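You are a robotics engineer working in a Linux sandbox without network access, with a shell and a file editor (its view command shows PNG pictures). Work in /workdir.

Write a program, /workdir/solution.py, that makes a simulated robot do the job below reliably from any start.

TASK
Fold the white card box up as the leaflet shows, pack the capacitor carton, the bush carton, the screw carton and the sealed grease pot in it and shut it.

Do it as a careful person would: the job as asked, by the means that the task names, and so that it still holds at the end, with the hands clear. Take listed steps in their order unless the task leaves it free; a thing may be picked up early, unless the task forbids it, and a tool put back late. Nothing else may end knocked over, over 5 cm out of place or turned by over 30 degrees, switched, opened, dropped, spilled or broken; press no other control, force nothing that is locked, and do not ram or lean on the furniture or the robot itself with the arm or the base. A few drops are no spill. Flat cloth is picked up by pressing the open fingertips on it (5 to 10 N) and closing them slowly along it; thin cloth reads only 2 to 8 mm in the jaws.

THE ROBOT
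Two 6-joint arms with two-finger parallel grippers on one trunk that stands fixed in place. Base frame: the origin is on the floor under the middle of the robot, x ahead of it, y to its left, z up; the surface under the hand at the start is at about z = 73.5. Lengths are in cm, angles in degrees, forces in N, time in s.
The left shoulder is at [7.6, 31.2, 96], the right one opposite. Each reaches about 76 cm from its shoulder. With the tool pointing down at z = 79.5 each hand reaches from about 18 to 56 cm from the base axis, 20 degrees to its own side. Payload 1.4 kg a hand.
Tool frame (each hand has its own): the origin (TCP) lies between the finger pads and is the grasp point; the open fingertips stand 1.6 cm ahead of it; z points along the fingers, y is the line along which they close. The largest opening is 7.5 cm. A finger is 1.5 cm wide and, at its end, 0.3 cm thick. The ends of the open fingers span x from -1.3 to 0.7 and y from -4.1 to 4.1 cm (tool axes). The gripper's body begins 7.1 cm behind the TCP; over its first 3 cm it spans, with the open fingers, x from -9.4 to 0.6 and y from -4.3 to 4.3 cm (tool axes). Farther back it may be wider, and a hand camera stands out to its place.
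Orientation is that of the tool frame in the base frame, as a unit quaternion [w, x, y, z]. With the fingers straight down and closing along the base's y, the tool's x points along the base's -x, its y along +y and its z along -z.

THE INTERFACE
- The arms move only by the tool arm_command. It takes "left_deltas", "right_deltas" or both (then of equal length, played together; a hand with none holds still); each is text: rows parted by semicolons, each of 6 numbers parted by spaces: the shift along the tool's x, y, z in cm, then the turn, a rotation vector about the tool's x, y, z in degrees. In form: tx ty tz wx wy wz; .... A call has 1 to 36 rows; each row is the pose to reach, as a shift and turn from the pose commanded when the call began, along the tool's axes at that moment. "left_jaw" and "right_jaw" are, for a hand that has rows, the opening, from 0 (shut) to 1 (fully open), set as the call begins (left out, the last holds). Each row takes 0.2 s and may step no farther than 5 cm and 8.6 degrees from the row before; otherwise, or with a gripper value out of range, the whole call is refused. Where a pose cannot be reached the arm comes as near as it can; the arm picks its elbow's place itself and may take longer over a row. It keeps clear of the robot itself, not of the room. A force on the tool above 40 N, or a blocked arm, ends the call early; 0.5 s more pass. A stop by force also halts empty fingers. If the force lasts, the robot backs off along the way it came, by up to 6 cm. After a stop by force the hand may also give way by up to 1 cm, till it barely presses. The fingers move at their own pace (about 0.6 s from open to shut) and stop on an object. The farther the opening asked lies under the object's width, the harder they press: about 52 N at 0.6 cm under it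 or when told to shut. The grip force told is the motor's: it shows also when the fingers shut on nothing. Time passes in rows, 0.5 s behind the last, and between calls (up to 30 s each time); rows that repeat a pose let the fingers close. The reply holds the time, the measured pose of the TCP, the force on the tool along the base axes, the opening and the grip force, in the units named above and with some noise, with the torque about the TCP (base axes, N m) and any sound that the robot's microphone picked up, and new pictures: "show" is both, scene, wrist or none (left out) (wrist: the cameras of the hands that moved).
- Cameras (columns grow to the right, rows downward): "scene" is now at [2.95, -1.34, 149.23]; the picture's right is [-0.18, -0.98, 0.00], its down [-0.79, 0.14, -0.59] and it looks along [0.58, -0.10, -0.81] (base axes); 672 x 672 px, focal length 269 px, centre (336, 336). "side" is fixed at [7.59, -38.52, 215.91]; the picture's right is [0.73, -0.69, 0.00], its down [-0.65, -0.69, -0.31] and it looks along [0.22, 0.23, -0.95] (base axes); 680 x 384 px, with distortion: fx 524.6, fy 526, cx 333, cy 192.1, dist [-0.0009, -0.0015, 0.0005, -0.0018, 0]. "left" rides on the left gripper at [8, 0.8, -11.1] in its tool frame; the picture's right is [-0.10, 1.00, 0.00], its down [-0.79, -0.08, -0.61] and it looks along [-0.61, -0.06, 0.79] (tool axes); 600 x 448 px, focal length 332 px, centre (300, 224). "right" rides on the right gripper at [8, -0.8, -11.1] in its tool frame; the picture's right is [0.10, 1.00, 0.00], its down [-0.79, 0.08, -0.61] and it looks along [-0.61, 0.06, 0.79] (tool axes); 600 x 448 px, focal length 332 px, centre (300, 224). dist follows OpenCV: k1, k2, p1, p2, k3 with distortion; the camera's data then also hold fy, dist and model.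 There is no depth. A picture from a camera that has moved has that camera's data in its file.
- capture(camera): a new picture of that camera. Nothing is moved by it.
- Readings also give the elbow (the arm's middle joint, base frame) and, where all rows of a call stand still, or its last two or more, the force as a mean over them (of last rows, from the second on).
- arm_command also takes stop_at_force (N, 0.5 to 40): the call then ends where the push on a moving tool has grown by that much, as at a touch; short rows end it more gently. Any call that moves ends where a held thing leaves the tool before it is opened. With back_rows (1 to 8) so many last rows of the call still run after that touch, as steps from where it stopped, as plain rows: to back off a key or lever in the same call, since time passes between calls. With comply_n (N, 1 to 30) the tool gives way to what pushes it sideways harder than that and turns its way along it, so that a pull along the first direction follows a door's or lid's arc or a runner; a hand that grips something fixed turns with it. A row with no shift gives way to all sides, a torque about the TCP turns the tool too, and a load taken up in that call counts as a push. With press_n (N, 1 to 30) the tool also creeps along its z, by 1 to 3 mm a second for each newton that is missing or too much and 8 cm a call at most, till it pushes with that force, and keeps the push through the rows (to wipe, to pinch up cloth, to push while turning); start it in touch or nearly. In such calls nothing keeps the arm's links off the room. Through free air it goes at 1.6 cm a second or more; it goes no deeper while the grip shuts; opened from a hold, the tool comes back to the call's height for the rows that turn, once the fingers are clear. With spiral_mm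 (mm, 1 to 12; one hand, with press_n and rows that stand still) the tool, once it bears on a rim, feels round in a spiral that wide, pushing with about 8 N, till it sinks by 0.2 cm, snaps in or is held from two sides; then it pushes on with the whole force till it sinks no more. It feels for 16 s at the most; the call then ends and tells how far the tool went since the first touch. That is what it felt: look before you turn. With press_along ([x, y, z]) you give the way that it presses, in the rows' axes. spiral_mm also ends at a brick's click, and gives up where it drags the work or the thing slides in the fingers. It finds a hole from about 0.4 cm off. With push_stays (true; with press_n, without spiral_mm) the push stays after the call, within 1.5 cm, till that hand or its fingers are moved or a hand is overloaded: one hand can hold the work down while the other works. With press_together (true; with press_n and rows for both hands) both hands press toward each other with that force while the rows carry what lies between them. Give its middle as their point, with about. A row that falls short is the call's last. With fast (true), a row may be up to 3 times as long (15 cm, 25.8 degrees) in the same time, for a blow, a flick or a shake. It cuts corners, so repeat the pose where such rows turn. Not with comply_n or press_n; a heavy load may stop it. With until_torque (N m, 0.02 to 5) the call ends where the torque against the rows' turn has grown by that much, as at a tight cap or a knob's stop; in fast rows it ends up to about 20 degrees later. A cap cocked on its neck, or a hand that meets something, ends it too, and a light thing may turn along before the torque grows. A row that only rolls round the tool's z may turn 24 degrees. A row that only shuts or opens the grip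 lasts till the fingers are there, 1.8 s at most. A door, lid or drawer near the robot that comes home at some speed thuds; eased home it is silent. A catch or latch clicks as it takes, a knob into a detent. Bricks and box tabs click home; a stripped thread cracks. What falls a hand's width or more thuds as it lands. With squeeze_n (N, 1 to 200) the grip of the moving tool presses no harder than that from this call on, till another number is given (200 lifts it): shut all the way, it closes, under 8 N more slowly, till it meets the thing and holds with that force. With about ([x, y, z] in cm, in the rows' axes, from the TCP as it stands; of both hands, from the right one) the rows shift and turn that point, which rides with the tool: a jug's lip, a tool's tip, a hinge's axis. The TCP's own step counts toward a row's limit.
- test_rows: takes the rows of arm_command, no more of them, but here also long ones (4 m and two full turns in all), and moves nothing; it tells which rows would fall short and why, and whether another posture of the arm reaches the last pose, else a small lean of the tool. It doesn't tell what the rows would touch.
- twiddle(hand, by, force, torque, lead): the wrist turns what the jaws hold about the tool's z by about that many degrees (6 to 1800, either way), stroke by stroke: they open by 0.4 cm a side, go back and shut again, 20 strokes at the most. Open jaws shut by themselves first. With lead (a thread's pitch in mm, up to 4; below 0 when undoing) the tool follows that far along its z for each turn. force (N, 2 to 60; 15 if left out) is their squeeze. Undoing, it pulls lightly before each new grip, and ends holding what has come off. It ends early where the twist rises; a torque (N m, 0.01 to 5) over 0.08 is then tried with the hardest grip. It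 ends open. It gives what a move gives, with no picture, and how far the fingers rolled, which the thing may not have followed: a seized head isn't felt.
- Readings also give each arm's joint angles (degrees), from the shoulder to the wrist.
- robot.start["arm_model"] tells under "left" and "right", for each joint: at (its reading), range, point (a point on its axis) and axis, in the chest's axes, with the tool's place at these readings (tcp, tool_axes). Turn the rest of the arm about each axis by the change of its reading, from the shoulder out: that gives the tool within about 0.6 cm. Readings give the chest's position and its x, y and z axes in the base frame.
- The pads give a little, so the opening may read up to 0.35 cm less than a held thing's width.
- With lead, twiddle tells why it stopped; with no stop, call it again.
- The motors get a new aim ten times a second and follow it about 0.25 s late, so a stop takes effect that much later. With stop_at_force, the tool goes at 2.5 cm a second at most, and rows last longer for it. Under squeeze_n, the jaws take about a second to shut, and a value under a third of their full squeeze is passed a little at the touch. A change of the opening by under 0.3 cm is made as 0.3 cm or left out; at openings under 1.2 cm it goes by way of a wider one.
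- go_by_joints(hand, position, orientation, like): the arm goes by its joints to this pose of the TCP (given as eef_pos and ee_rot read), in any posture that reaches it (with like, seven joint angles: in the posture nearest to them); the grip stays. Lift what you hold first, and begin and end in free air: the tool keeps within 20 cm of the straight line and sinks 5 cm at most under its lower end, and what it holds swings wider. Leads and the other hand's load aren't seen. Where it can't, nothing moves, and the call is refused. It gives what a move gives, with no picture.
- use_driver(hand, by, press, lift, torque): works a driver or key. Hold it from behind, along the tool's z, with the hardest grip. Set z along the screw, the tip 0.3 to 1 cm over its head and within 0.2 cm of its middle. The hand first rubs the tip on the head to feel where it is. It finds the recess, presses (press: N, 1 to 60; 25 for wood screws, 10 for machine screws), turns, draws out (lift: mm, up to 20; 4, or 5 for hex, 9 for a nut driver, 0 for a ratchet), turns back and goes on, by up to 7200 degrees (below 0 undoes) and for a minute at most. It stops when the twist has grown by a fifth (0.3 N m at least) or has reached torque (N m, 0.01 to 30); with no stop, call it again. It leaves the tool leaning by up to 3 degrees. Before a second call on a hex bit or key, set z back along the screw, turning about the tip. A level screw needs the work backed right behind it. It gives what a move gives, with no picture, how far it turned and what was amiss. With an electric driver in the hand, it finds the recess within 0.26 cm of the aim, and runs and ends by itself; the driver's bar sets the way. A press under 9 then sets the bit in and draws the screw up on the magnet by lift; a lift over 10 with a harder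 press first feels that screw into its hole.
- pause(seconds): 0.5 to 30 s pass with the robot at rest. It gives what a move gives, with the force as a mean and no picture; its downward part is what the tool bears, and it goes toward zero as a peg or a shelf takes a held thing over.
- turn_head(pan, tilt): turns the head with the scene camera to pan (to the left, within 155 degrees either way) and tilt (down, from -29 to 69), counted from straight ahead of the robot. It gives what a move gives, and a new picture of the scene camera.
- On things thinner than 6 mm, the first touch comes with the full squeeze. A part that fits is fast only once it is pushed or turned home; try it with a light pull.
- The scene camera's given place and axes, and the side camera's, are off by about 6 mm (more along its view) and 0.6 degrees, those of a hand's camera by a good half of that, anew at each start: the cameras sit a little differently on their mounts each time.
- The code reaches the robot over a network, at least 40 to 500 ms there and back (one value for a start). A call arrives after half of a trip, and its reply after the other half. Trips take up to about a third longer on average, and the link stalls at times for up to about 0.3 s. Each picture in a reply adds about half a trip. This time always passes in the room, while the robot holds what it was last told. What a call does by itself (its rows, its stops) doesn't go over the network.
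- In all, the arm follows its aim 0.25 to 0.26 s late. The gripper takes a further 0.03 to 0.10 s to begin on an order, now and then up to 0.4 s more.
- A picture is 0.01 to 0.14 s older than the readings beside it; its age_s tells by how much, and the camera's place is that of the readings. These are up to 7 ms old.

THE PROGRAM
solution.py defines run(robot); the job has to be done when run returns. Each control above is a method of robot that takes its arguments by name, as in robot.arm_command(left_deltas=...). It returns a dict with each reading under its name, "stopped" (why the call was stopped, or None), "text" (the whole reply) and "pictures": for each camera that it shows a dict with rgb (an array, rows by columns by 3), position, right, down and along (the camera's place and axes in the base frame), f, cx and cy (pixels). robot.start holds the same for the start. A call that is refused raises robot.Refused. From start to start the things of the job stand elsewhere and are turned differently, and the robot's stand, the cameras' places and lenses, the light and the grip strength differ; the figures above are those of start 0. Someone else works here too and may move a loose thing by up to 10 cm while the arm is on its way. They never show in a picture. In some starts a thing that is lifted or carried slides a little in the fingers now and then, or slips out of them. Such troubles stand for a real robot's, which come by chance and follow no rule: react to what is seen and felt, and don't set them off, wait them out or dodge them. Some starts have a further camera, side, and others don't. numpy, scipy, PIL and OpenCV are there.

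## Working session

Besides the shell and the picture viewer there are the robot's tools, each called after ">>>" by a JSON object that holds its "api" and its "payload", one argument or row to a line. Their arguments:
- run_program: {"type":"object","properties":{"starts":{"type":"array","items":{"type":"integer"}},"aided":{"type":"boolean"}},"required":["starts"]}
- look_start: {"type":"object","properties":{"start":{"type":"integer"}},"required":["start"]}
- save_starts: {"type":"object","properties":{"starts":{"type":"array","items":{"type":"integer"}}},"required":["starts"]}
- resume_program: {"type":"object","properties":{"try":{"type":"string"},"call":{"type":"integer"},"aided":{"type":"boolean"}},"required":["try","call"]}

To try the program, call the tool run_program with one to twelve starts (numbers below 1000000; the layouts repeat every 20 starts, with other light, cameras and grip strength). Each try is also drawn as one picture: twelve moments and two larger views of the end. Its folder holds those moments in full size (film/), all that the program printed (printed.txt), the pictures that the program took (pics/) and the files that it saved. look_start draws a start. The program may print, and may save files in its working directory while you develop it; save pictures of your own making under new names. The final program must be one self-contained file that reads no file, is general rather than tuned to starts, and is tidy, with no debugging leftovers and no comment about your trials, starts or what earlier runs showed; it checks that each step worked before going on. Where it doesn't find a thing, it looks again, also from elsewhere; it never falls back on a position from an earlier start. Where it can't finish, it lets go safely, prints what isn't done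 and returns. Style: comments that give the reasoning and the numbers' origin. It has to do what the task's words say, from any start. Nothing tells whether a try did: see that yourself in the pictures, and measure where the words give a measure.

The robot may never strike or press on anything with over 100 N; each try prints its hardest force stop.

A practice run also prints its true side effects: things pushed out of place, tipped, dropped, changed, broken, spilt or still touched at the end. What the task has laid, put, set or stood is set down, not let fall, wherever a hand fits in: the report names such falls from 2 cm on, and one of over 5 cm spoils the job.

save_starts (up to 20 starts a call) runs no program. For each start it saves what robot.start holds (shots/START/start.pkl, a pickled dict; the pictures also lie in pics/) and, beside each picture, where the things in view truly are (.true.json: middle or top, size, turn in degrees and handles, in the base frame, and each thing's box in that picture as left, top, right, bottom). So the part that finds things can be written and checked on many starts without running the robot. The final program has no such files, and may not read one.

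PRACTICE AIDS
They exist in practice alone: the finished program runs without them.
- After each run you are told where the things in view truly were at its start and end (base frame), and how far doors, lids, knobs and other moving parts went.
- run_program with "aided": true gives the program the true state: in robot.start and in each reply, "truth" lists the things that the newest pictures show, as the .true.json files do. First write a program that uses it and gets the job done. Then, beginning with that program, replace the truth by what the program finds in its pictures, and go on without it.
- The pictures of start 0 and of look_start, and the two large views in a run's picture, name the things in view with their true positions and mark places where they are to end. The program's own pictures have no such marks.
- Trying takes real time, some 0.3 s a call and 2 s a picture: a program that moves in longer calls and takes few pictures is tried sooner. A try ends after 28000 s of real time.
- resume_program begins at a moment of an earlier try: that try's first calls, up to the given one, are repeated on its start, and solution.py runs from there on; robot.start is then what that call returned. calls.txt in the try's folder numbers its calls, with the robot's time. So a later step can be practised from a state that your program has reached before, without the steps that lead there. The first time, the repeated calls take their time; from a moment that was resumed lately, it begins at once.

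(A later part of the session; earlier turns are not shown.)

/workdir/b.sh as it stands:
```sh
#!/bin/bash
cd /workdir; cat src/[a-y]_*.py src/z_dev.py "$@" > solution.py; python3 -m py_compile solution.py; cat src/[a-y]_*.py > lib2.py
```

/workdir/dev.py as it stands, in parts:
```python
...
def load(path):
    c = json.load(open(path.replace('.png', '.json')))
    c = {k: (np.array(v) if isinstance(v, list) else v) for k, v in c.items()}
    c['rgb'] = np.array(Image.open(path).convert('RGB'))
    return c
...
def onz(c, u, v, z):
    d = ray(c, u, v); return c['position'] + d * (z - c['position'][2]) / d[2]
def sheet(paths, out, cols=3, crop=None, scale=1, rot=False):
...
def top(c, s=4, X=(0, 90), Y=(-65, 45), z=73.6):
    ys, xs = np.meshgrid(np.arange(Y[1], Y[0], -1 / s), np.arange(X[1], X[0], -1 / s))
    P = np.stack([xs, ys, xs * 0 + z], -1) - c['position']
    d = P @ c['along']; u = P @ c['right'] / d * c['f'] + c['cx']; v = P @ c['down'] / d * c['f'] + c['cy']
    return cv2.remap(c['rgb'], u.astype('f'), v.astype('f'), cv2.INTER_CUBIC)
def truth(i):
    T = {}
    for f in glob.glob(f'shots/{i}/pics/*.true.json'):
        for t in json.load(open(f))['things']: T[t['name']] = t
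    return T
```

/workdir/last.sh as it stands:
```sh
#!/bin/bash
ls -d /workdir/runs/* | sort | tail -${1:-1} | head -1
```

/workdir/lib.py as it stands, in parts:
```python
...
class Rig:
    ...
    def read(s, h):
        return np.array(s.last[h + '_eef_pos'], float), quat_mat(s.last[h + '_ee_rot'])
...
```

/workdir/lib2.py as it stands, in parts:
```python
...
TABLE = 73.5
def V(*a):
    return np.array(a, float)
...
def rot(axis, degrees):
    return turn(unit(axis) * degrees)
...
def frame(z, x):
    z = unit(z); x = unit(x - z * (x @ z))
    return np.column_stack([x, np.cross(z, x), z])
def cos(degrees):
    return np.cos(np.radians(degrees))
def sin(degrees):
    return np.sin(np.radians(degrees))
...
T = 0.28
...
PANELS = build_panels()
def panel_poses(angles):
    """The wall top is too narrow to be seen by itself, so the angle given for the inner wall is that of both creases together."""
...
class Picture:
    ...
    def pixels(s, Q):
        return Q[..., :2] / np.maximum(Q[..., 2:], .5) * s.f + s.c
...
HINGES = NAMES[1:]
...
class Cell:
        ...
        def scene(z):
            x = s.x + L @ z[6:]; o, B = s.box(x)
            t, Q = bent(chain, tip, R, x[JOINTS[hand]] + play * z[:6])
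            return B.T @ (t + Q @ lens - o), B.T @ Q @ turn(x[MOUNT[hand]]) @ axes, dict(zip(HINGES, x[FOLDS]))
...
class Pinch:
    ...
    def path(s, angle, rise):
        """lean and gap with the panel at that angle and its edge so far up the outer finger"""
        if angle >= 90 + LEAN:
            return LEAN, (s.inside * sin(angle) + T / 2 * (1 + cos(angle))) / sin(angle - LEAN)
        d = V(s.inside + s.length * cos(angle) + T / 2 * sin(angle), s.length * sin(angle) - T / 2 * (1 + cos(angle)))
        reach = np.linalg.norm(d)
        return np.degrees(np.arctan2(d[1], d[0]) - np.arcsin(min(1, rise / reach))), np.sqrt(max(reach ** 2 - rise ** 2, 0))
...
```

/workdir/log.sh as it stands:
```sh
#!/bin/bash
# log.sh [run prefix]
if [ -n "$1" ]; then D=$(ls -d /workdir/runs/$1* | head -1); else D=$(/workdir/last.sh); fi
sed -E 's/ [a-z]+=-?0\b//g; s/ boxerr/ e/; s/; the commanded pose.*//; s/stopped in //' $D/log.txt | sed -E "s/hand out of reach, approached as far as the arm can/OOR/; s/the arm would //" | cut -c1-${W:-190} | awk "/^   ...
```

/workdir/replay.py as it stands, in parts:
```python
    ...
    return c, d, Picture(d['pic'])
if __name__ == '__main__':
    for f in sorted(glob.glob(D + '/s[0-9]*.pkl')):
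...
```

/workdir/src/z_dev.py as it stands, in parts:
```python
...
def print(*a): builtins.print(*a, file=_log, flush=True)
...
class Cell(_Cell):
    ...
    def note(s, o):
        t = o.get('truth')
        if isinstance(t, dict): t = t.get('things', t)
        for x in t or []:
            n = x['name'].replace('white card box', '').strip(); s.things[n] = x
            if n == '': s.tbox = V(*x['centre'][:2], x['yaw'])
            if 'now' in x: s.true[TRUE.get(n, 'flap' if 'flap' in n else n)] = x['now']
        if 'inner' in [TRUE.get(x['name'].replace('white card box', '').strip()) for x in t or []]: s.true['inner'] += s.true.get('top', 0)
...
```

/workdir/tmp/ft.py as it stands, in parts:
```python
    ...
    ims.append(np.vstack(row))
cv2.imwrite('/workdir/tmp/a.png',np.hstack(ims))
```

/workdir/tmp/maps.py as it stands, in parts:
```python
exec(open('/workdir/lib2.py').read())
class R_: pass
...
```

```bash
cd /workdir; W=200 ./log.sh 069_start1 | head -90 | cut -c1-170; for r in runs/*; do n=$(ls $r/pics 2>/dev/null | grep -c scene.png); [ $n -gt 0 ] && echo -n "$(basename $r):$n "; done
```

```text
2 cal right True [-0.31 -0.15 -0.27] [ 0.    0.03  0.18  2.86  1.61 -0.21] [] e -1.3 -0.3 -0.9 m194
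5 drag [-4.06  1.22 -9.09] [-2.29  1.23 -0.  ] [ 6.84  0.27 12.2 ]
6 drag [-5.2   1.45 -9.11] [-5.73  2.46 -0.02] [ 6.17 -1.26 12.1 ]
7 drag [-5.8   1.53 -9.15] [-6.19  2.58 -0.03] [ 7.37  0.76 12.3 ]
10 place [ 6.19 -3.66  0.  ] left [ 1.49 -0.91  4.1 ] True [] e -1.2 -0.5 -1.0 m211
13 cal left True [-0.39 -0.37  0.55] [-0.42  0.21  0.38  0.12  0.01 -1.4 ] [] e -0.8 -0.9 -4.2 m257
26 far ok +3 (44, 44) 1.3 [far 14/16] e -0.8 -0.9 -2.9 m145
35 far ok +1 (40, 40) 1.3 [far 30/30] e -0.8 -0.8 -2.7 m140
45 far ok +1 (41, 41) 1.2 [far 41/41] e -0.8 -0.7 -2.6 m146
55 far ok +1 (40, 41) 1.1 [far 56/56] e -0.8 -0.6 -2.4 m148
65 far ok +1 (32, 32) 1.9 [far 71/72] e -1.0 -0.8 -2.3 m123
79 far ok +1 (28, 29) 1.5 [far 84/84 ff 0/-4 fb 0/-4] e -0.9 -0.8 -2.0 m120
83 carry far 1 0.23 [0.12 0.85 0.2 ]
87 place [ 3.53  1.51 -1.95] left [ 0.1   0.06 -0.45] True [far 83/83 ff 0/-4 fb -0/-4] e -0.9 -0.8 -1.6 m150
98 near ok +1 (37, 37) 2.1 [near 15/15 ff 0/-4 fb -0/-4] e -1.0 -0.9 -1.5 m133
106 near ok +1 (40, 40) 1.4 [near 28/28 ff 0/-4 fb -0/-4] e -1.0 -0.9 -1.5 m122
115 near ok +1 (41, 41) 1.4 [near 38/38 ff 0/-4 fb -0/-4] e -1.1 -1.0 -1.7 m124
124 near ok +1 (41, 41) 1.3 [near 50/50 ff 0/-4 fb -0/-4] e -1.1 -1.0 -1.7 m129
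135 near ok +1 (33, 33) 1.8 [near 71/71 ff 0/-4 fb -0/-4] e -1.0 -0.9 -1.6 m126
   ! 146 row 3 (right hand): the held thing left the tool
150 near ok +1 (26, 27) 1.5 [near 84/84 nf 0/-4 nb 0/-4 ff 0/-4 fb -0/-4] e -1.2 -1.0 -2.2 m118
154 carry near 3 0.23 [-0.17 -0.15  0.6 ]
158 place [-2.64 -1.32 15.18] left [-0.08  0.26  0.26] True [near 84/83 nf 0/-4 nb 0/-4 far 83/83 ff 0/-4 fb -0/-4] e -1.1 -1.1 -1.3 m151
161 pin left [ 0.82 -3.6  17.3 ] [ 2.31 -7.76 -0.13]
178 pin left [ 1.42 -3.79 17.  ] [  3.31 -18.49  -0.21]
196 near back ok +3 (13, 16) 0.8 [nb 91/91] e -1.1 -1.0 -1.2 m188
199 near front ok +3 (15, 17) 0.7 [nf 89/90] e -1.1 -1.0 -1.3 m105
202 far back ok +3 (16, 17) 0.7 [fb 90/90] e -1.1 -1.0 -1.2 m135
203 far front ok +1 (16, 27) 0.8 [ff 89/89] e -1.1 -1.0 -1.1 m135
[near 77/77 nf 89/90 nb 91/91 far 78/78 ff 89/89 fb 91/90] e -1.1 -1.0 -1.1 m135
213 inner ok +1 (42, 42) 2.5 [inner 5/8] e -1.2 -1.1 -1.3 m151
223 inner ok +1 (38, 38) 2.6 [inner 12/15] e -1.3 -1.1 -1.6 m147
231 inner ok +1 (56, 56) 1.9 [inner 25/27] e -1.1 -1.2 -1.5 m93
240 inner ok +1 (56, 56) 1.6 [inner 33/35] e -1.0 -1.2 -1.5 m91
249 inner ok +1 (56, 56) 1.4 [inner 41/42] e -1.1 -1.1 -1.5 m87
258 inner ok +1 (56, 57) 1.3 [inner 50/51] e -1.1 -1.1 -1.5 m81
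[top 2/1 inner 51/51 near 83/84 nf 89/89 nb 91/91 far 84/85 ff 88/88 fb 90/90] e -1.1 -1.1 -1.2 m161
270 pin right [ 1.12  1.09 18.8 ] [3.33 2.26 0.17]
273 hover lead [-18.8    7.01] trail [-20.67   5.48] [1. 0. 2.] 0 front 0 top 1 inner 51 near 84 far 85 nf 89 ff 88
276 grasp lead [-16.04   1.8 ] trail [-16.22   1.66] [ 2. -3.  1.] 32 front -0 top 1 inner 50 near 84 far 85 nf 89 ff 88
279 24 [-1.  0.  3.] 48 lead [-14.67   4.8 ] trail [-14.89   4.74] [ 3. -5. -3.] 31 front 24 top 2 inner 50 near 84 far 85 nf 89 ff 88
282 48 [-1.  1.  2.] 44 lead [-12.72   6.97] trail [-12.95   6.96] [ 3. -5. -4.] 32 front 48 top 1 inner 40 near 84 far 85 nf 89 ff 88
286 73 [-2.  3.  2.] 36 lead [-10.75   8.12] trail [-10.98   8.12] [ 3. -9. -4.] 32 front 69 top -1 inner 20 near 84 far 85 nf 89 ff 88
288 73 [-2.  3.  2.] 36 lead [-10.54   8.23] trail [-10.77   8.23] [ 4. -7. -3.] 31 front 71 top -2 inner 17 near 84 far 85 nf 89 ff 88
290 back lead [-13.85   5.79] trail [-14.08   5.78] [-2.  4.  0.] 32 front 34 top 0 inner 51 near 84 far 85 nf 89 ff 88
292 let go lead [-12.7   11.75] trail [-15.72  11.47] [ 3. -4. -3.] 0 front 34 top 0 inner 50 near 84 far 85 nf 89 ff 88
294 open lead [-17.14   6.92] trail [-21.23   3.48] [ 4. -3.  3.] 0 front 34 top 0 inner 50 near 84 far 85 nf 89 ff 88
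299 (73, 7, 71) [-0.  1. -1.] lead [-6.9   8.09] trail [-11.7    5.83] [ 2. -5.  2.] 0 front 74 top 5 inner 77 near 84 far 85 nf 89 ff 88
303 75 90 gap 4.8 [-0.  0. -2.] lead [-6.04  7.31] trail [-10.68   5.93] [ 2. -4.  2.] 0 front 78 top 6 inner 87 near 84 far 85 nf 89 ff 88
305 76 102 gap 4.7 [-0.  0. -2.] lead [-5.8   6.38] trail [-10.57   5.57] [ 3. -6.  3.] 0 front 79 top 8 inner 100 near 84 far 85 nf 89 ff 88
308 78 114 gap 4.5 [-0. -1. -3.] lead [-5.58  5.32] trail [-10.08   4.95] [-3.  3.  3.] 0 front 83 top 10 inner 112 near 84 far 85 nf 89 ff 88
310 82 126 gap 4.0 [-0. -1. -3.] lead [-5.5   4.28] trail [-9.51  4.08] [ 2. -6.  3.] 0 front 87 top 10 inner 124 near 85 far 85 nf 89 ff 89
312 86 138 gap 3.3 [ 0. -1. -2.] lead [-5.69  3.34] trail [-9.08  3.3 ] [-5. 10.  3.] 1 front 90 top 10 inner 136 near 86 far 86 nf 90 ff 90
   ! 315 row 1 (left hand): the held thing left the tool
316 88 158 gap 2.3 [ 1. -0. -7.] lead [-6.77  3.05] trail [-8.99  3.06] [-1.  3.  3.] 6 front 90 top 28 inner 153 near 87 far 87 nf 90 ff 90
318 shut lead [-7.25  2.65] trail [-9.04  2.64] [-2.  5. 10.] 12 front 90 top 36 inner 161 near 87 far 87 nf 90 ff 90
   ! 320  ['right OOR: row 11 (row 11: meet the other arm; short by 0.9 cm and 8.0 degrees)']
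002_start7:2 003_start7:1 004_start17:5 005_start7:3 006_start7:1 007_start7:3 008_start7:3 009_start7:4 010_start7:5 011_start8:1 012_start8:1 013_start8:1 014_start8:1 015_start8:1 016_start8:1 017_start8:1 018_start8:1 019_start8:2 020_start8:2 021_start8:2 022_start8:1 023_start1:1 024_start1:1 025_start1:1 026_start5:1 027_start5:1 028_start5:1 029_start5:1 030_start5:1 032_start5:1 034_start6:1 035_start6:1 036_start12:1 037_start5:1 041_start5:1 053_start5:1 054_start5:1 058_start1:1 058_start5:1 058_start8:1 059_start1:1 059_start5:1 059_start8:1 060_start5:1 061_start1:1 061_start5:1 061_start8:1 069_start1:1 069_start5:1 069_start8:1 073_start8:9 074_start8:9 075_start8:9 076_start8:8 077_start8:7 078_start8:7 
```

```bash
cd /workdir; python3 - <<'E'
from dev import *
ims=[]
for i in (0,4,5,7,9,11,13,17,18,19,2,10):
  for cam in ('left','scene'):
    f=glob.glob(f'shots/{i}/pics/*{cam}.png')[0]; c=load(f); T=truth(i)
    P=np.mean([T[n]['centre'] for n in T if 'white' not in n and 'spa' not in n],0)-c['position']
    d=P@c['along']; u=P@c['right']/d*c['f']+c['cx']; v=P@c['down']/d*c['f']+c['cy']; r=16*c['f']/d
    im=np.array(Image.fromarray(c['rgb']).crop((int(u-r),int(v-r),int(u+r),int(v+r))).resize((240,240),Image.LANCZOS))
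    cv2.putText(im,str(i),(5,18),0,.6,(0,255,255),2); ims.append(im)
sheet(ims,'tmp/a.png',cols=6)
print({n:t for n,t in truth(7).items() if 'white' not in n})
E
```

```text
{'capacitor carton': {'name': 'capacitor carton', 'centre': [35.4, 13.9, 75.8], 'size': [5.6, 4.0, 2.2], 'yaw': 93.0, 'tilt': 0, 'foot_top_z': [74.7, 76.9], 'box': [194, 75, 270, 136]}, 'bush carton': {'name': 'bush carton', 'centre': [41.1, 21.1, 75.7], 'size': [4.8, 3.4, 2.0], 'yaw': 93.0, 'tilt': 0, 'foot_top_z': [74.7, 76.7], 'box': [292, 130, 345, 176]}, 'screw carton': {'name': 'screw carton', 'centre': [46.4, 14.4, 75.6], 'size': [4.4, 3.0, 1.8], 'yaw': 93.0, 'tilt': 0, 'foot_top_z': [74.7, 76.5], 'box': [239, 184, 284, 219]}, 'sealed grease pot': {'name': 'sealed grease pot', 'centre': [51.1, 21.6, 75.7], 'size': [4.0, 4.0, 2.1], 'yaw': 93.0, 'tilt': 0, 'foot_top_z': [74.7, 76.8], 'box': [313, 211, 347, 246]}, 'spares board': {'name': 'spares board', 'centre': [42.8, 17.7, 74.1], 'size': [15.0, 26.0, 1.2], 'yaw': 93.0, 'tilt': 0, 'foot_top_z': [73.5, 74.7], 'box': [172, 9, 363, 257]}}
```

View /workdir/tmp/a.png

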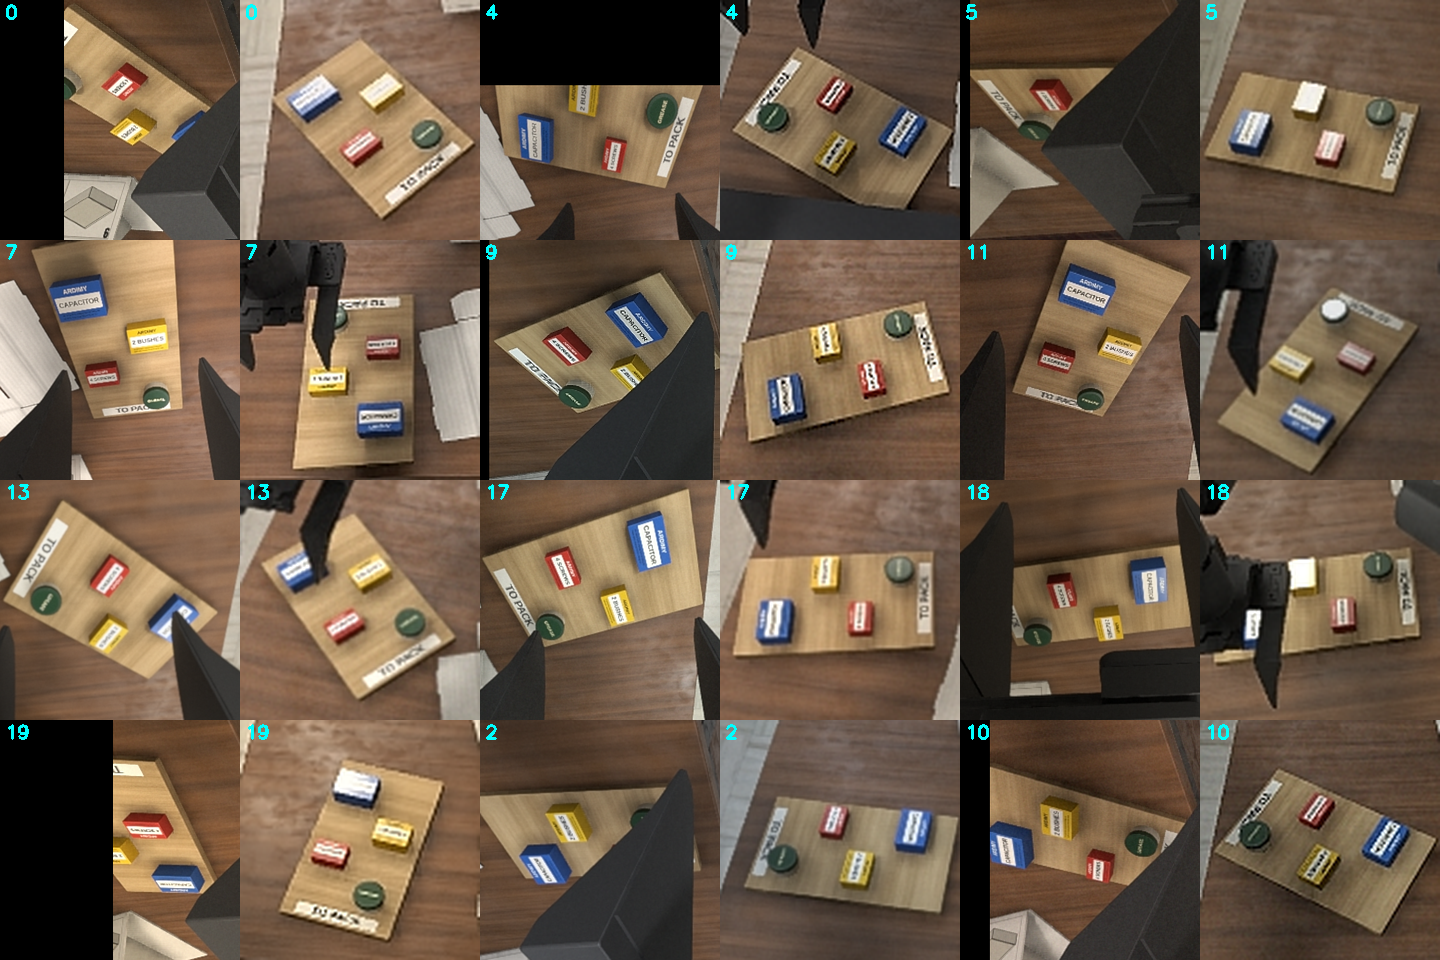

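```bash
cd /workdir; cat > tmp/col.py <<'E'
import sys; sys.path.append('/workdir')
from dev import *
import matplotlib; matplotlib.use('Agg'); import matplotlib.pyplot as plt
def hull(c,t,shrink=0):
    s=np.array(t['size'])/2-shrink; a=np.radians(t['yaw']); R=np.array([[np.cos(a),-np.sin(a),0],[np.sin(a),np.cos(a),0],[0,0,1]])
    P=np.array([[x,y,z] for x in (-1,1) for y in (-1,1) for z in (-1,1)])*s@R.T+t['centre']-c['position']
    d=P@c['along']; u=np.c_[P@c['right']/d*c['f']+c['cx'],P@c['down']/d*c['f']+c['cy']]
    m=np.zeros(c['rgb'].shape[:2],np.uint8); cv2.fillPoly(m,[cv2.convexHull(u.astype(np.int32))],1); return m>0
fig,ax=plt.subplots(1,2,figsize=(14,7)); rng=np.random.default_rng(0)
for k,cam in enumerate(('left','scene')):
  for i in range(20):
    c=load(glob.glob(f'shots/{i}/pics/*{cam}.png')[0]); T=truth(i)
    im=np.log(cv2.GaussianBlur(c['rgb'].astype('f'),(0,0),1)+6); a,b=im[...,0]-im[...,1],im[...,1]-im[...,2]
    rest=np.ones(a.shape,bool)
    for n,col in (('capacitor carton','b'),('bush carton','y'),('screw carton','r'),('sealed grease pot','g')):
        rest&=~hull(c,T[n],-1.5); m=np.flatnonzero(hull(c,T[n],.3))
        if len(m)>20: m=rng.choice(m,120); ax[k].plot(a.flat[m],b.flat[m],col+'.',ms=2,zorder=3)
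    m=rng.choice(np.flatnonzero(rest),2500); ax[k].plot(a.flat[m],b.flat[m],'k.',ms=.7)
  ax[k].grid(); ax[k].set_xlim(-1.2,1.8); ax[k].set_ylim(-1.2,2.5)
plt.tight_layout(); plt.savefig('tmp/a.png',dpi=80)
E
python3 tmp/col.py
```

```text
Traceback (most recent call last):
  File "/workdir/tmp/col.py", line 3, in <module>
    import matplotlib; matplotlib.use('Agg'); import matplotlib.pyplot as plt
    ^^^^^^^^^^^^^^^^^
ModuleNotFoundError: No module named 'matplotlib'
```

```bash
cd /workdir; python3 - <<'E'
s=open('tmp/col.py').read()
s=s.replace("import matplotlib; matplotlib.use('Agg'); import matplotlib.pyplot as plt\n","""W=np.full((2,700,600,3),255,np.uint8)
def dots(k,a,b,col,r):
    for x,y in zip(a,b): cv2.circle(W[k],(int((x+1.2)*200),int((2.5-y)*200)),r,col,-1)
for k in (0,1):
    for v in np.arange(-1,2.5,.5):
        g=(0,0,0) if v==0 else (200,200,200); cv2.line(W[k],(int((v+1.2)*200),0),(int((v+1.2)*200),700),g); cv2.line(W[k],(0,int((2.5-v)*200)),(600,int((2.5-v)*200)),g)
""").replace("fig,ax=plt.subplots(1,2,figsize=(14,7)); ","")
s=s.replace("ax[k].plot(a.flat[m],b.flat[m],col+'.',ms=2,zorder=3)","dots(k,a.flat[m],b.flat[m],dict(b=(0,80,255),y=(230,180,0),r=(255,0,0),g=(0,170,0))[col],1)").replace("ax[k].plot(a.flat[m],b.flat[m],'k.',ms=.7)","dots(k,a.flat[m],b.flat[m],(0,0,0),0)")
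s=s[:s.index("  ax[k].grid()")]+"sheet(list(W),'tmp/a.png',cols=2)\n"
open('tmp/col.py','w').write(s)
E
python3 tmp/col.py
```

```text
(no output)
```

View /workdir/tmp/a.png

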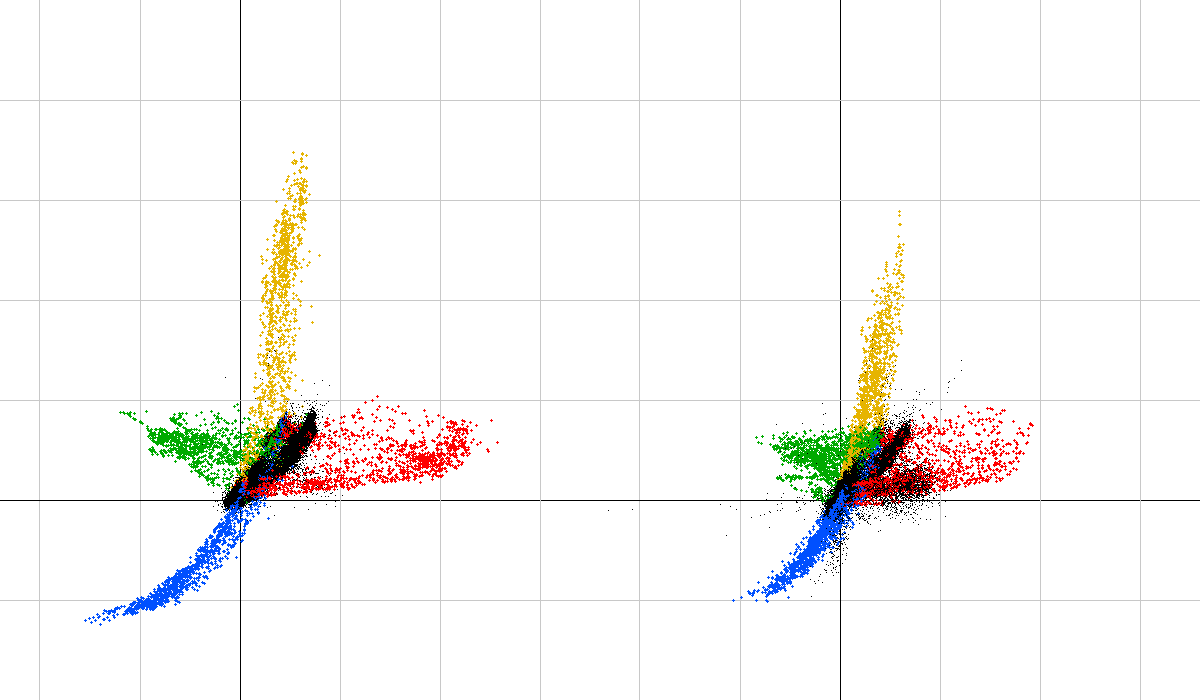

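```bash
cd /workdir; cat > src/d_wroom.py <<'E'


# ---------------------------------------------------------------------------------------------------------------------
# The table from above
# ---------------------------------------------------------------------------------------------------------------------

GRID = .5                                                   # cm per cell of the map
GRID_XY = np.stack(np.meshgrid(np.arange(10, 90, GRID), np.arange(-80, 55, GRID), indexing='ij'), -1)


def disc(cm):
    return cv2.getStructuringElement(cv2.MORPH_ELLIPSE, (2 * int(cm / GRID) + 1,) * 2)


def panel_corners(angles):
    """Each panel's outline in the box frame."""
    return [np.c_[PANELS[n]['outline'], [0] * len(PANELS[n]['outline'])] @ R.T + t for n, (R, t) in panel_poses(angles).items()]


class TableMap:
    """The head camera's picture laid on the table's plane: where the card lies, what stands round it, where the table ends."""

    def __init__(self, pic):
        self.eye = pic.pos
        u = pic.pixels((np.dstack([GRID_XY, np.full(GRID_XY.shape[:2], TABLE)]) - pic.pos) @ pic.axes).astype('f')
        self.green, blue, self.warm = (cv2.remap(layer, u[..., 0], u[..., 1], cv2.INTER_LINEAR)
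                                       for layer in (pic.rgb[..., 1].astype('f'), pic.blue, pic.warm))
        self.white = ((self.warm < .22) & (blue > .3 * pic.white)).astype('f')

    def shadow(self, corners, box):
        """The cells that the card hides from the camera, in a square of 80 cm round its middle."""
        mask = np.zeros((161, 161), np.uint8)
        origin = V(*box[:2], TABLE)
        for points in corners:
            rays = points @ rot(Z, box[2]).T + origin - self.eye
            flat = self.eye + rays * ((TABLE - self.eye[2]) / rays[:, 2:]) - origin
            cv2.fillPoly(mask, [np.round(16 * (flat[:, 1::-1] / GRID + 80)).astype(np.int32)], 1, shift=4)
        return mask

    def find_card(self, angles):
        """The pose (x, y, yaw) at which the card's shape is most white inside and least white just outside, and that contrast."""
        corners = panel_corners(angles)
        box, yaws = V(42, -15, 0), np.arange(0, 360, 5)
        for _ in range(2):
            found = []
            for yaw in yaws:
                inside = self.shadow(corners, V(*box[:2], yaw))
                ring = cv2.dilate(inside, disc(2.5)) - inside
                score = cv2.filter2D(self.white, -1, inside / inside.sum() - ring / ring.sum(), borderType=cv2.BORDER_CONSTANT)
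                found.append((score.max(), *GRID_XY.reshape(-1, 2)[score.argmax()], yaw))
            contrast, *box = max(found)
            yaws = box[2] + np.arange(-5, 6)
        return V(*box), contrast

    def find_room(self, angles, box):
        """Maps what is in the way. The leaflet and the board are both much lighter than the table."""
        i, j = np.round((box[:2] - GRID_XY[0, 0]) / GRID).astype(int)
        card = np.pad(np.zeros(self.white.shape, np.uint8), 80)
        card[i:i + 161, j:j + 161] = self.shadow(panel_corners(angles), box)
        card = card[80:-80, 80:-80]
        covered = cv2.dilate(card, disc(1.5)) > 0
        wood = np.median(self.green[(cv2.dilate(card, disc(8)) > 0) & ~covered & (self.warm > .3)])
        light = ((self.green > wood + .42 * (np.median(self.green[card > 0]) - wood)) & ~covered).astype(np.uint8)
        self.edge = self.front_edge((self.green < .6 * wood) | (self.warm < .2), covered | (light > 0), box[0])
        light[self.behind_edge(GRID_XY) < 0] = 0
        light = cv2.morphologyEx(cv2.morphologyEx(light, cv2.MORPH_CLOSE, disc(1)), cv2.MORPH_OPEN, disc(1.5))
        self.clearance = GRID * cv2.distanceTransform(1 - light, cv2.DIST_L2, 5)

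    def front_edge(self, dark, hidden, limit):
        """The line x = a + b y in front of which the wood ends, at the dark gap under the top or at the robot's own mount."""
        columns = np.flatnonzero(abs(GRID_XY[0, :, 1] + 15) < 40)
        def share(a, b):
            rows = np.clip(np.round((a + b * GRID_XY[0, columns, 1] - GRID_XY[0, 0, 0]) / GRID).astype(int), 0, len(dark) - 1)
            seen = ~hidden[rows, columns]
            return dark[rows, columns][seen].sum() / max(seen.sum(), 20)
        for a in np.arange(limit, 12, -GRID):
            part, b = max((share(a, b), b) for b in np.linspace(-.15, .15, 13))
            if part > .7:
                return a + GRID, b
        return 12, 0

    def behind_edge(self, xy):
        return xy[..., 0] - self.edge[0] - self.edge[1] * xy[..., 1]

    def room_at(self, xy):
        ij = np.clip(np.round((xy - GRID_XY[0, 0]) / GRID).astype(int), 0, V(*self.clearance.shape).astype(int) - 1)
        return self.clearance[ij[..., 0], ij[..., 1]]
E
cat > tmp/sv.py <<'E'
import sys,time; sys.path.append('/workdir')
import dev, glob
exec(open('/workdir/lib2.py').read())
def show(path,name,true=None,angles=None):
    c=dev.load(path); pic=Picture(c); angles=angles or dict.fromkeys(HINGES,0)
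    t0=time.time(); m=TableMap(pic); box,con=m.find_card(angles); m.find_room(angles,box)
    print(name,box.round(1),round(con,2),'' if true is None else (box-true+V(0,0,180)).round(1)%V(999,999,360)-V(0,0,180) if 0 else np.round([*(box-true)[:2],(box[2]-true[2]+180)%360-180],1),np.round(m.edge,2),round(time.time()-t0,1))
    t=dev.top(c,2,X=(9.5,89.5),Y=(-80.5,54.5)).copy(); ob=(m.clearance==0)[::-1,::-1]; t[ob]=t[ob]//2+np.uint8([120,0,0]); t[(abs(m.behind_edge(GRID_XY))<.3)[::-1,::-1]]=(0,255,0)
    for p in panel_corners(angles):
        q=p@rot(Z,box[2]).T+V(*box[:2],0); cv2.polylines(t,[np.c_[(54.5-q[:,1])*2,(89.5-q[:,0])*2].round().astype(np.int32)],True,(0,200,255))
    cv2.putText(t,name,(5,18),0,.6,(0,255,255),2); return t
if __name__=='__main__':
    ims=[]
    for f in sys.argv[1:]:
        if f.isdigit():
            T_=dev.truth(int(f))['white card box']; ims.append(show(glob.glob(f'/workdir/shots/{f}/pics/*scene.png')[0],f,V(*T_['centre'][:2],T_['yaw'])))
        else:
            k=f.split('start')[1].split('/')[0]; T_=dev.truth(int(k)%20)['white card box']; ims.append(show(f,k,V(*T_['centre'][:2],T_['yaw'])))
    dev.sheet(ims,'/workdir/tmp/a.png',cols=5)
E
./b.sh; python3 tmp/sv.py $(seq 0 19)
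```

```text
0 [ 29.  45. 261.] 0.54 [-21.9  66.1 110. ] [29.5  0.1] 0.3
1 [ 38. -16. 173.] 0.77 [0.4 0.  1. ] [24.   -0.15] 0.3
2 [70.  44.5 95. ] 0.58 [ 22.6  63.1 -97. ] [55.   -0.15] 0.3
3 [ 36. -12. 180.] 0.68 [0.1 0.2 1. ] [21.   -0.15] 0.3
4 [ 32. -14. 181.] 0.71 [-0.1  0.6  0. ] [32.5  -0.12] 0.3
5 [ 41. -18. 189.] 0.65 [-0.6  0.5  0. ] [26.5  0. ] 0.3
6 [ 47. -28. 189.] 0.65 [ 0.3 -0.4  0. ] [2.35e+01 2.00e-02] 0.3
7 [ 30.  46. 271.] 0.55 [-15.7  57.3  79. ] [2.85e+01 2.00e-02] 0.3
8 [ 41.5 -17.  181. ] 0.63 [ 0.9  1.4 -1. ] [28.  0.] 0.3
9 [ 40.  -25.5 218. ] 0.76 [-0.3 -0.8  0. ] [22.5  0. ] 0.3
10 [ 37.5 -18.5 187. ] 0.87 [0.6 0.2 0. ] [20.   -0.15] 0.3
11 [ 35.  -17.5 193. ] 0.63 [-0.3  0.   1. ] [21.   -0.15] 0.3
12 [ 76.  -50.5 350. ] 0.66 [ 50.1 -35.6 175. ] [73.5  0.1] 0.3
13 [ 34.   -2.5 198. ] 0.58 [ 0.2  0.8 -1. ] [34.5   0.12] 0.3
14 [ 32.5  -8.  173. ] 0.56 [ 2.6  5.  -6. ] [33.   -0.05] 0.3
15 [69.5 46.5 89. ] 0.54 [ 20.4  55.3 -92. ] [70.  0.] 0.3
16 [ 45. -27. 216.] 0.54 [  0.1 -18.8  39. ] [45.5   0.15] 0.3
17 [ 34.5  -7.5 174. ] 0.66 [ 1.3  0.1 -1. ] [34.5   0.15] 0.3
18 [ 30.   45.5 270. ] 0.55 [-18.2  69.   52. ] [30.5  0. ] 0.3
19 [ 50.  -22.5 183. ] 0.69 [ 0.  -0.3  1. ] [31.  0.] 0.3
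```

View /workdir/tmp/a.png

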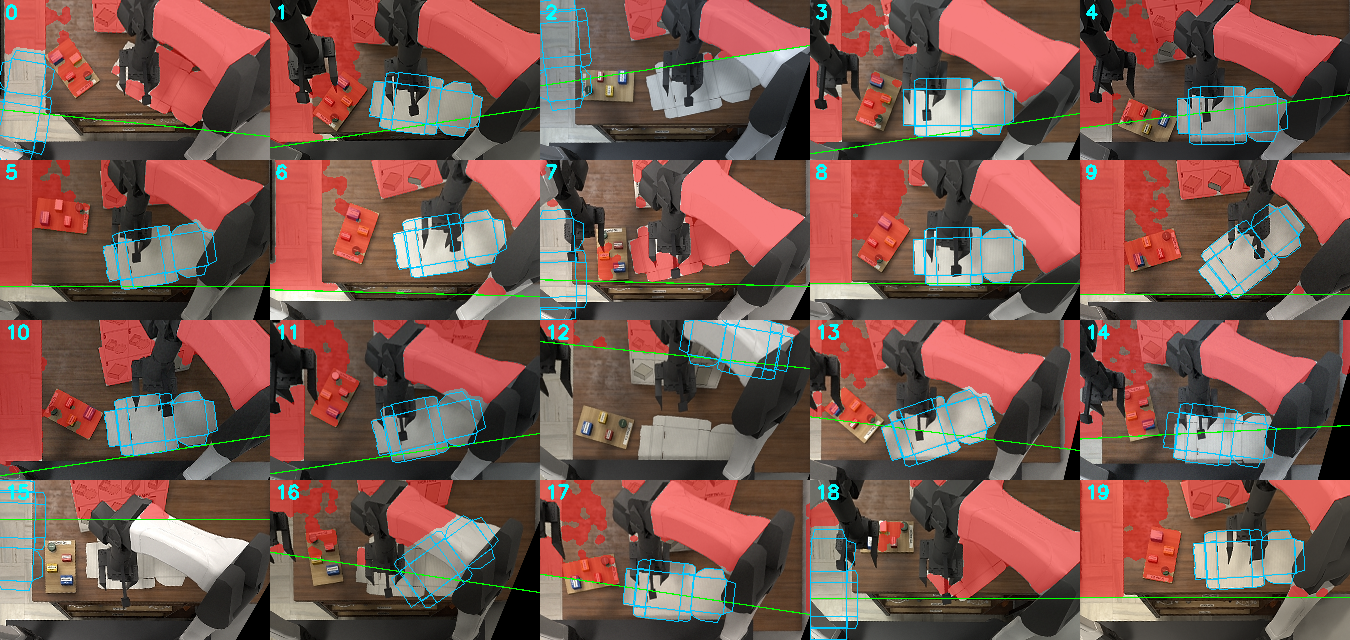

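```bash
cd /workdir; cat > src/j_pack.py <<'E'


# ---------------------------------------------------------------------------------------------------------------------
# Packing
# ---------------------------------------------------------------------------------------------------------------------

# Size in cm, colour and place in the box. With a = log(R/G) and b = log(G/B), wood, card and the robot all lie in the band
# |a - b| < 0.2 from (-0.1, -0.1) to (0.4, 0.45), whatever the light; each test is positive only well off that band.
# The places leave 2 cm behind the front wall for the flap and 1.5 cm beside the side walls for the wings.
ITEMS = {'capacitor carton': (V(5.6, 4, 2.2), lambda a, b: np.minimum(-a - b - .35, -b - .15), V(3.9, -2.5, T)),
         'bush carton': (V(4.8, 3.4, 2), lambda a, b: np.minimum(b - a - .35, b - .55), V(4.2, 4.1, T)),
         'screw carton': (V(4.4, 3, 1.8), lambda a, b: np.minimum(a - b - .35, a - .52), V(-4.2, -2.8, T)),
         'sealed grease pot': (V(4, 4, 2.1), lambda a, b: np.minimum(b - a - .27, np.minimum(-a - .06, b)), V(-4, 3.5, T))}
BOARD = 1.2                                                 # thickness of the board on which the things lie
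ROUND = np.array([(cos(a), sin(a)) for a in np.arange(0, 360, 15)])
BOX_CORNERS = np.array([(x, y, z) for x in (-.5, .5) for y in (-.5, .5) for z in (0, 1)])
POT_LID = np.array([(*(p / 2), z) for p in ROUND for z in (.68, 1)])     # only the pot's lid is green


class Sighting:
    """A thing's foot (base frame), its turn, its size as it lies, and by how many cm its outline missed the model's."""

    def __init__(self, foot, yaw, size, misfit):
        self.foot, self.yaw, self.size, self.misfit = foot, yaw, size, misfit

    def in_box_frame(self, cell):
        origin, B = cell.box()
        return B.T @ (self.foot - origin), B.T @ rot(Z, self.yaw)


def fit_outline(pic, eye, axes, pixels, shape, size, level):
    """Compares how far a patch of colour reaches in 24 directions with the model's outline, at each turn of the model."""
    reach = (pixels @ ROUND.T).max(0)
    yaws = np.arange(0, 180, 2.)
    models = Rotation.from_euler('z', yaws[:, None], degrees=True).as_matrix() @ (shape * size).T
    middle = (pixels.max(0) + pixels.min(0)) / 2
    for _ in range(4):
        ray = axes @ V(*((middle - pic.c) / pic.f), 1)
        depth = (TABLE + level + size[2] / 2 - eye[2]) / min(ray[2], -.05)
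        foot = eye + depth * ray - Z * size[2] / 2
        error = reach - (pic.pixels((models.transpose(0, 2, 1) + foot - eye) @ axes) @ ROUND.T).max(1)
        shift = error @ ROUND * 2 / len(ROUND)
        misfit = np.sqrt(((error - shift @ ROUND.T) ** 2).mean(1)) * depth / pic.f
        best = misfit.argmin()
        middle = middle + shift[best]
    s = Sighting(foot, yaws[best], size, misfit[best]); s.bias = (error - shift @ ROUND.T)[best].mean() * depth / pic.f #D
    return s #D
    return Sighting(foot, yaws[best], size, misfit[best])


def spot_item(pic, eye, axes, name, level_at):
    """The patch in a picture that best matches a thing, or None. A carton that has fallen may lie on any face."""
    size, colour, _ = ITEMS[name]
    light = np.log(cv2.GaussianBlur(pic.rgb.astype('f'), (0, 0), 1) + 6)
    mask = (colour(light[..., 0] - light[..., 1], light[..., 1] - light[..., 2]) > 0).astype(np.uint8)
    scale = pic.f / (eye[2] - TABLE)                        # pixels per cm, at most
    mask = cv2.morphologyEx(mask, cv2.MORPH_OPEN, np.ones((3, 3) if scale > 6 else (1, 1)))
    # The white label cuts the colour in two, so parts within 2 cm of each other belong together.
    count, groups, stats, _ = cv2.connectedComponentsWithStats(cv2.dilate(mask, np.ones((int(scale) * 2 + 1,) * 2)))
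    shapes = [(POT_LID, size)] if 'pot' in name else [(BOX_CORNERS, size[list(k)]) for k in ((0, 1, 2), (0, 2, 1), (1, 2, 0))]
    found = []
    for group in 1 + np.argsort(-stats[1:, cv2.CC_STAT_AREA])[:4]:
        pixels = cv2.convexHull(np.argwhere(mask & (groups == group))[:, ::-1].astype(np.int32))[:, 0].astype(float)
        level = level_at(fit_outline(pic, eye, axes, pixels, *shapes[0], BOARD / 2).foot)
        fits = [fit_outline(pic, eye, axes, pixels, *shape, level) for shape in shapes]
        best = min(fits, key=lambda s: s.misfit + .12 * (s is not fits[0]))
        if best.misfit < .7 and 12 < best.foot[0] < 78 and abs(best.foot[1]) < 55:
            found.append(best)
    return min(found, key=lambda s: s.misfit, default=None)
E
cat > tmp/it.py <<'E'
import sys,time; sys.path.append('/workdir')
import dev, glob
exec(open('/workdir/lib2.py').read())
for i in range(20):
    T_=dev.truth(i); out=[]
    for cam in ('left','scene'):
        pic=Picture(dev.load(glob.glob(f'/workdir/shots/{i}/pics/*{cam}.png')[0]))
        for n in ITEMS:
            s=spot_item(pic,pic.pos,pic.axes,n,lambda p:1.2)
            out.append('-'.ljust(21) if s is None else '%4.1f %3.0f m%.2f b%+.2f%s'%(np.linalg.norm((s.foot-T_[n]['centre'])[:2]),0 if 'pot' in n else (s.yaw-T_[n]['yaw']+90)%180-90,s.misfit,s.bias,' ' if s.size[2]==ITEMS[n][0][2] else '!'))
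    print('%2d'%i,'|'.join(out))
E
./b.sh; python3 tmp/it.py
```

```text
 0 -                    | 3.5   0 m0.24 b-0.20 | 3.4   0 m0.41 b-0.39 |-                    |-                    |-                    |-                    |-                    
 1  1.5  -5 m0.38 b-0.37 | 0.8  -5 m0.05 b-0.01 | 0.7  -5 m0.30 b-0.29 | 0.2   0 m0.17 b-0.17 |-                    | 0.2   3 m0.30 b-0.25 | 1.5  33 m0.65 b-0.55!| 0.3   0 m0.43 b-0.42 
 2  1.0  -3 m0.18 b-0.17 | 0.6  -1 m0.07 b-0.06 |-                    |-                    | 1.1  -1 m0.45 b-0.43 | 1.3   1 m0.39 b-0.36 |-                    | 1.6   0 m0.46 b-0.46 
 3  0.9   0 m0.23 b-0.22 | 0.7   2 m0.10 b-0.06 | 0.7   0 m0.17 b-0.16 | 0.5   0 m0.08 b-0.08 |-                    | 0.3   2 m0.23 b-0.21 | 1.0  24 m0.63 b-0.45!| 0.2   0 m0.34 b-0.34 
 4  1.5   3 m0.22 b-0.21 | 1.5 -81 m0.19 b+0.03!| 0.6   5 m0.22 b-0.20 | 0.5   0 m0.16 b-0.16 | 1.2  -7 m0.33 b+0.07!| 0.7  -1 m0.15 b-0.03!| 1.4  -9 m0.44 b-0.24!| 0.7   0 m0.38 b-0.37 
 5 -                    |-                    | 2.0  -5 m0.55 b-0.48 | 2.7   0 m0.34 b-0.34 |-                    |-                    |-                    |-                    
 6  2.6  85 m0.36 b-0.07 |-                    |-                    |-                    |-                    | 0.2   7 m0.56 b-0.43 |-                    | 0.4   0 m0.37 b-0.37 
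 7  0.4   1 m0.24 b-0.23 | 0.8   1 m0.13 b-0.12 | 1.0   1 m0.30 b-0.29 | 1.3   0 m0.32 b-0.32 | 1.4   1 m0.28 b-0.08!| 0.8  -3 m0.27 b-0.25 |-                    |-                    
 8 -                    | 2.5   5 m0.06 b-0.02 | 1.6  69 m0.65 b-0.52 | 1.9   0 m0.19 b-0.19 |-                    | 0.9  -1 m0.37 b-0.34 | 0.5  29 m0.68 b-0.50!| 0.9   0 m0.38 b-0.38 
 9  0.5  -2 m0.20 b-0.19 | 0.4 -70 m0.52 b-0.39 | 0.6   0 m0.44 b-0.37 | 0.6   0 m0.13 b-0.11 | 1.6 -16 m0.39 b-0.24!| 1.8  82 m0.29 b-0.26!| 1.5  82 m0.25 b-0.23!| 1.0   0 m0.68 b-0.67 
10  1.0  -4 m0.26 b-0.23 | 0.7   0 m0.09 b-0.07 | 0.7   0 m0.21 b-0.20 | 0.4   0 m0.24 b-0.24 | 0.5   2 m0.43 b-0.42 | 0.7   2 m0.26 b-0.24 |-                    | 0.5   0 m0.40 b-0.39 
11  1.4   2 m0.30 b-0.29 | 1.8   2 m0.24 b-0.23 | 1.9   2 m0.39 b-0.37 | 2.3   0 m0.40 b-0.39 | 1.6  14 m0.52 b-0.35!|-                    |-                    |-                    
12  1.1   2 m0.17 b-0.16 | 1.6   4 m0.05 b-0.00 | 1.5   2 m0.15 b-0.15 | 1.8   0 m0.11 b-0.11 | 0.8  -2 m0.49 b-0.24!| 0.6   0 m0.36 b-0.32 |-                    | 0.5   0 m0.52 b-0.52 
13 -                    | 1.8   0 m0.13 b-0.11 | 1.7   0 m0.28 b-0.27 | 1.7   0 m0.18 b-0.18 |-                    |-                    |-                    | 0.7   0 m0.50 b-0.50 
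14  0.8   3 m0.14 b-0.13 | 0.4   3 m0.08 b-0.07 | 1.0   3 m0.16 b-0.16 | 0.6   0 m0.29 b-0.24 | 2.1   1 m0.30 b-0.06!| 2.6  -7 m0.47 b-0.28!|-                    |-                    
15  1.5   3 m0.18 b-0.17 | 1.4  39 m0.47 b-0.30 | 1.3  27 m0.70 b-0.61 |-                    | 0.2   5 m0.34 b-0.08!| 0.7   1 m0.24 b-0.22 |-                    |-                    
16  2.2  -2 m0.28 b-0.27 | 1.9  -2 m0.22 b-0.20 |-                    | 2.8   0 m0.38 b-0.38 | 0.8 -12 m0.64 b-0.46!| 1.2   4 m0.48 b-0.39 |-                    |-                    
17  1.8  -1 m0.27 b-0.26 | 2.1   1 m0.19 b-0.18 | 1.9  -1 m0.28 b-0.27 | 2.1   0 m0.23 b-0.23 |-                    | 0.6  -1 m0.45 b-0.42 | 0.7 -25 m0.68 b-0.57!|-                    
18  0.5  -9 m0.70 b-0.58 | 2.1   3 m0.07 b+0.04 | 1.7   1 m0.25 b-0.25 | 2.4   0 m0.20 b-0.19 |-                    |-                    |-                    |-                    
19  1.9   4 m0.48 b-0.48 |-                    | 1.2   4 m0.34 b-0.33 |-                    |-                    | 0.7  52 m0.60 b-0.45 |-                    | 0.4   0 m0.65 b-0.65 
```

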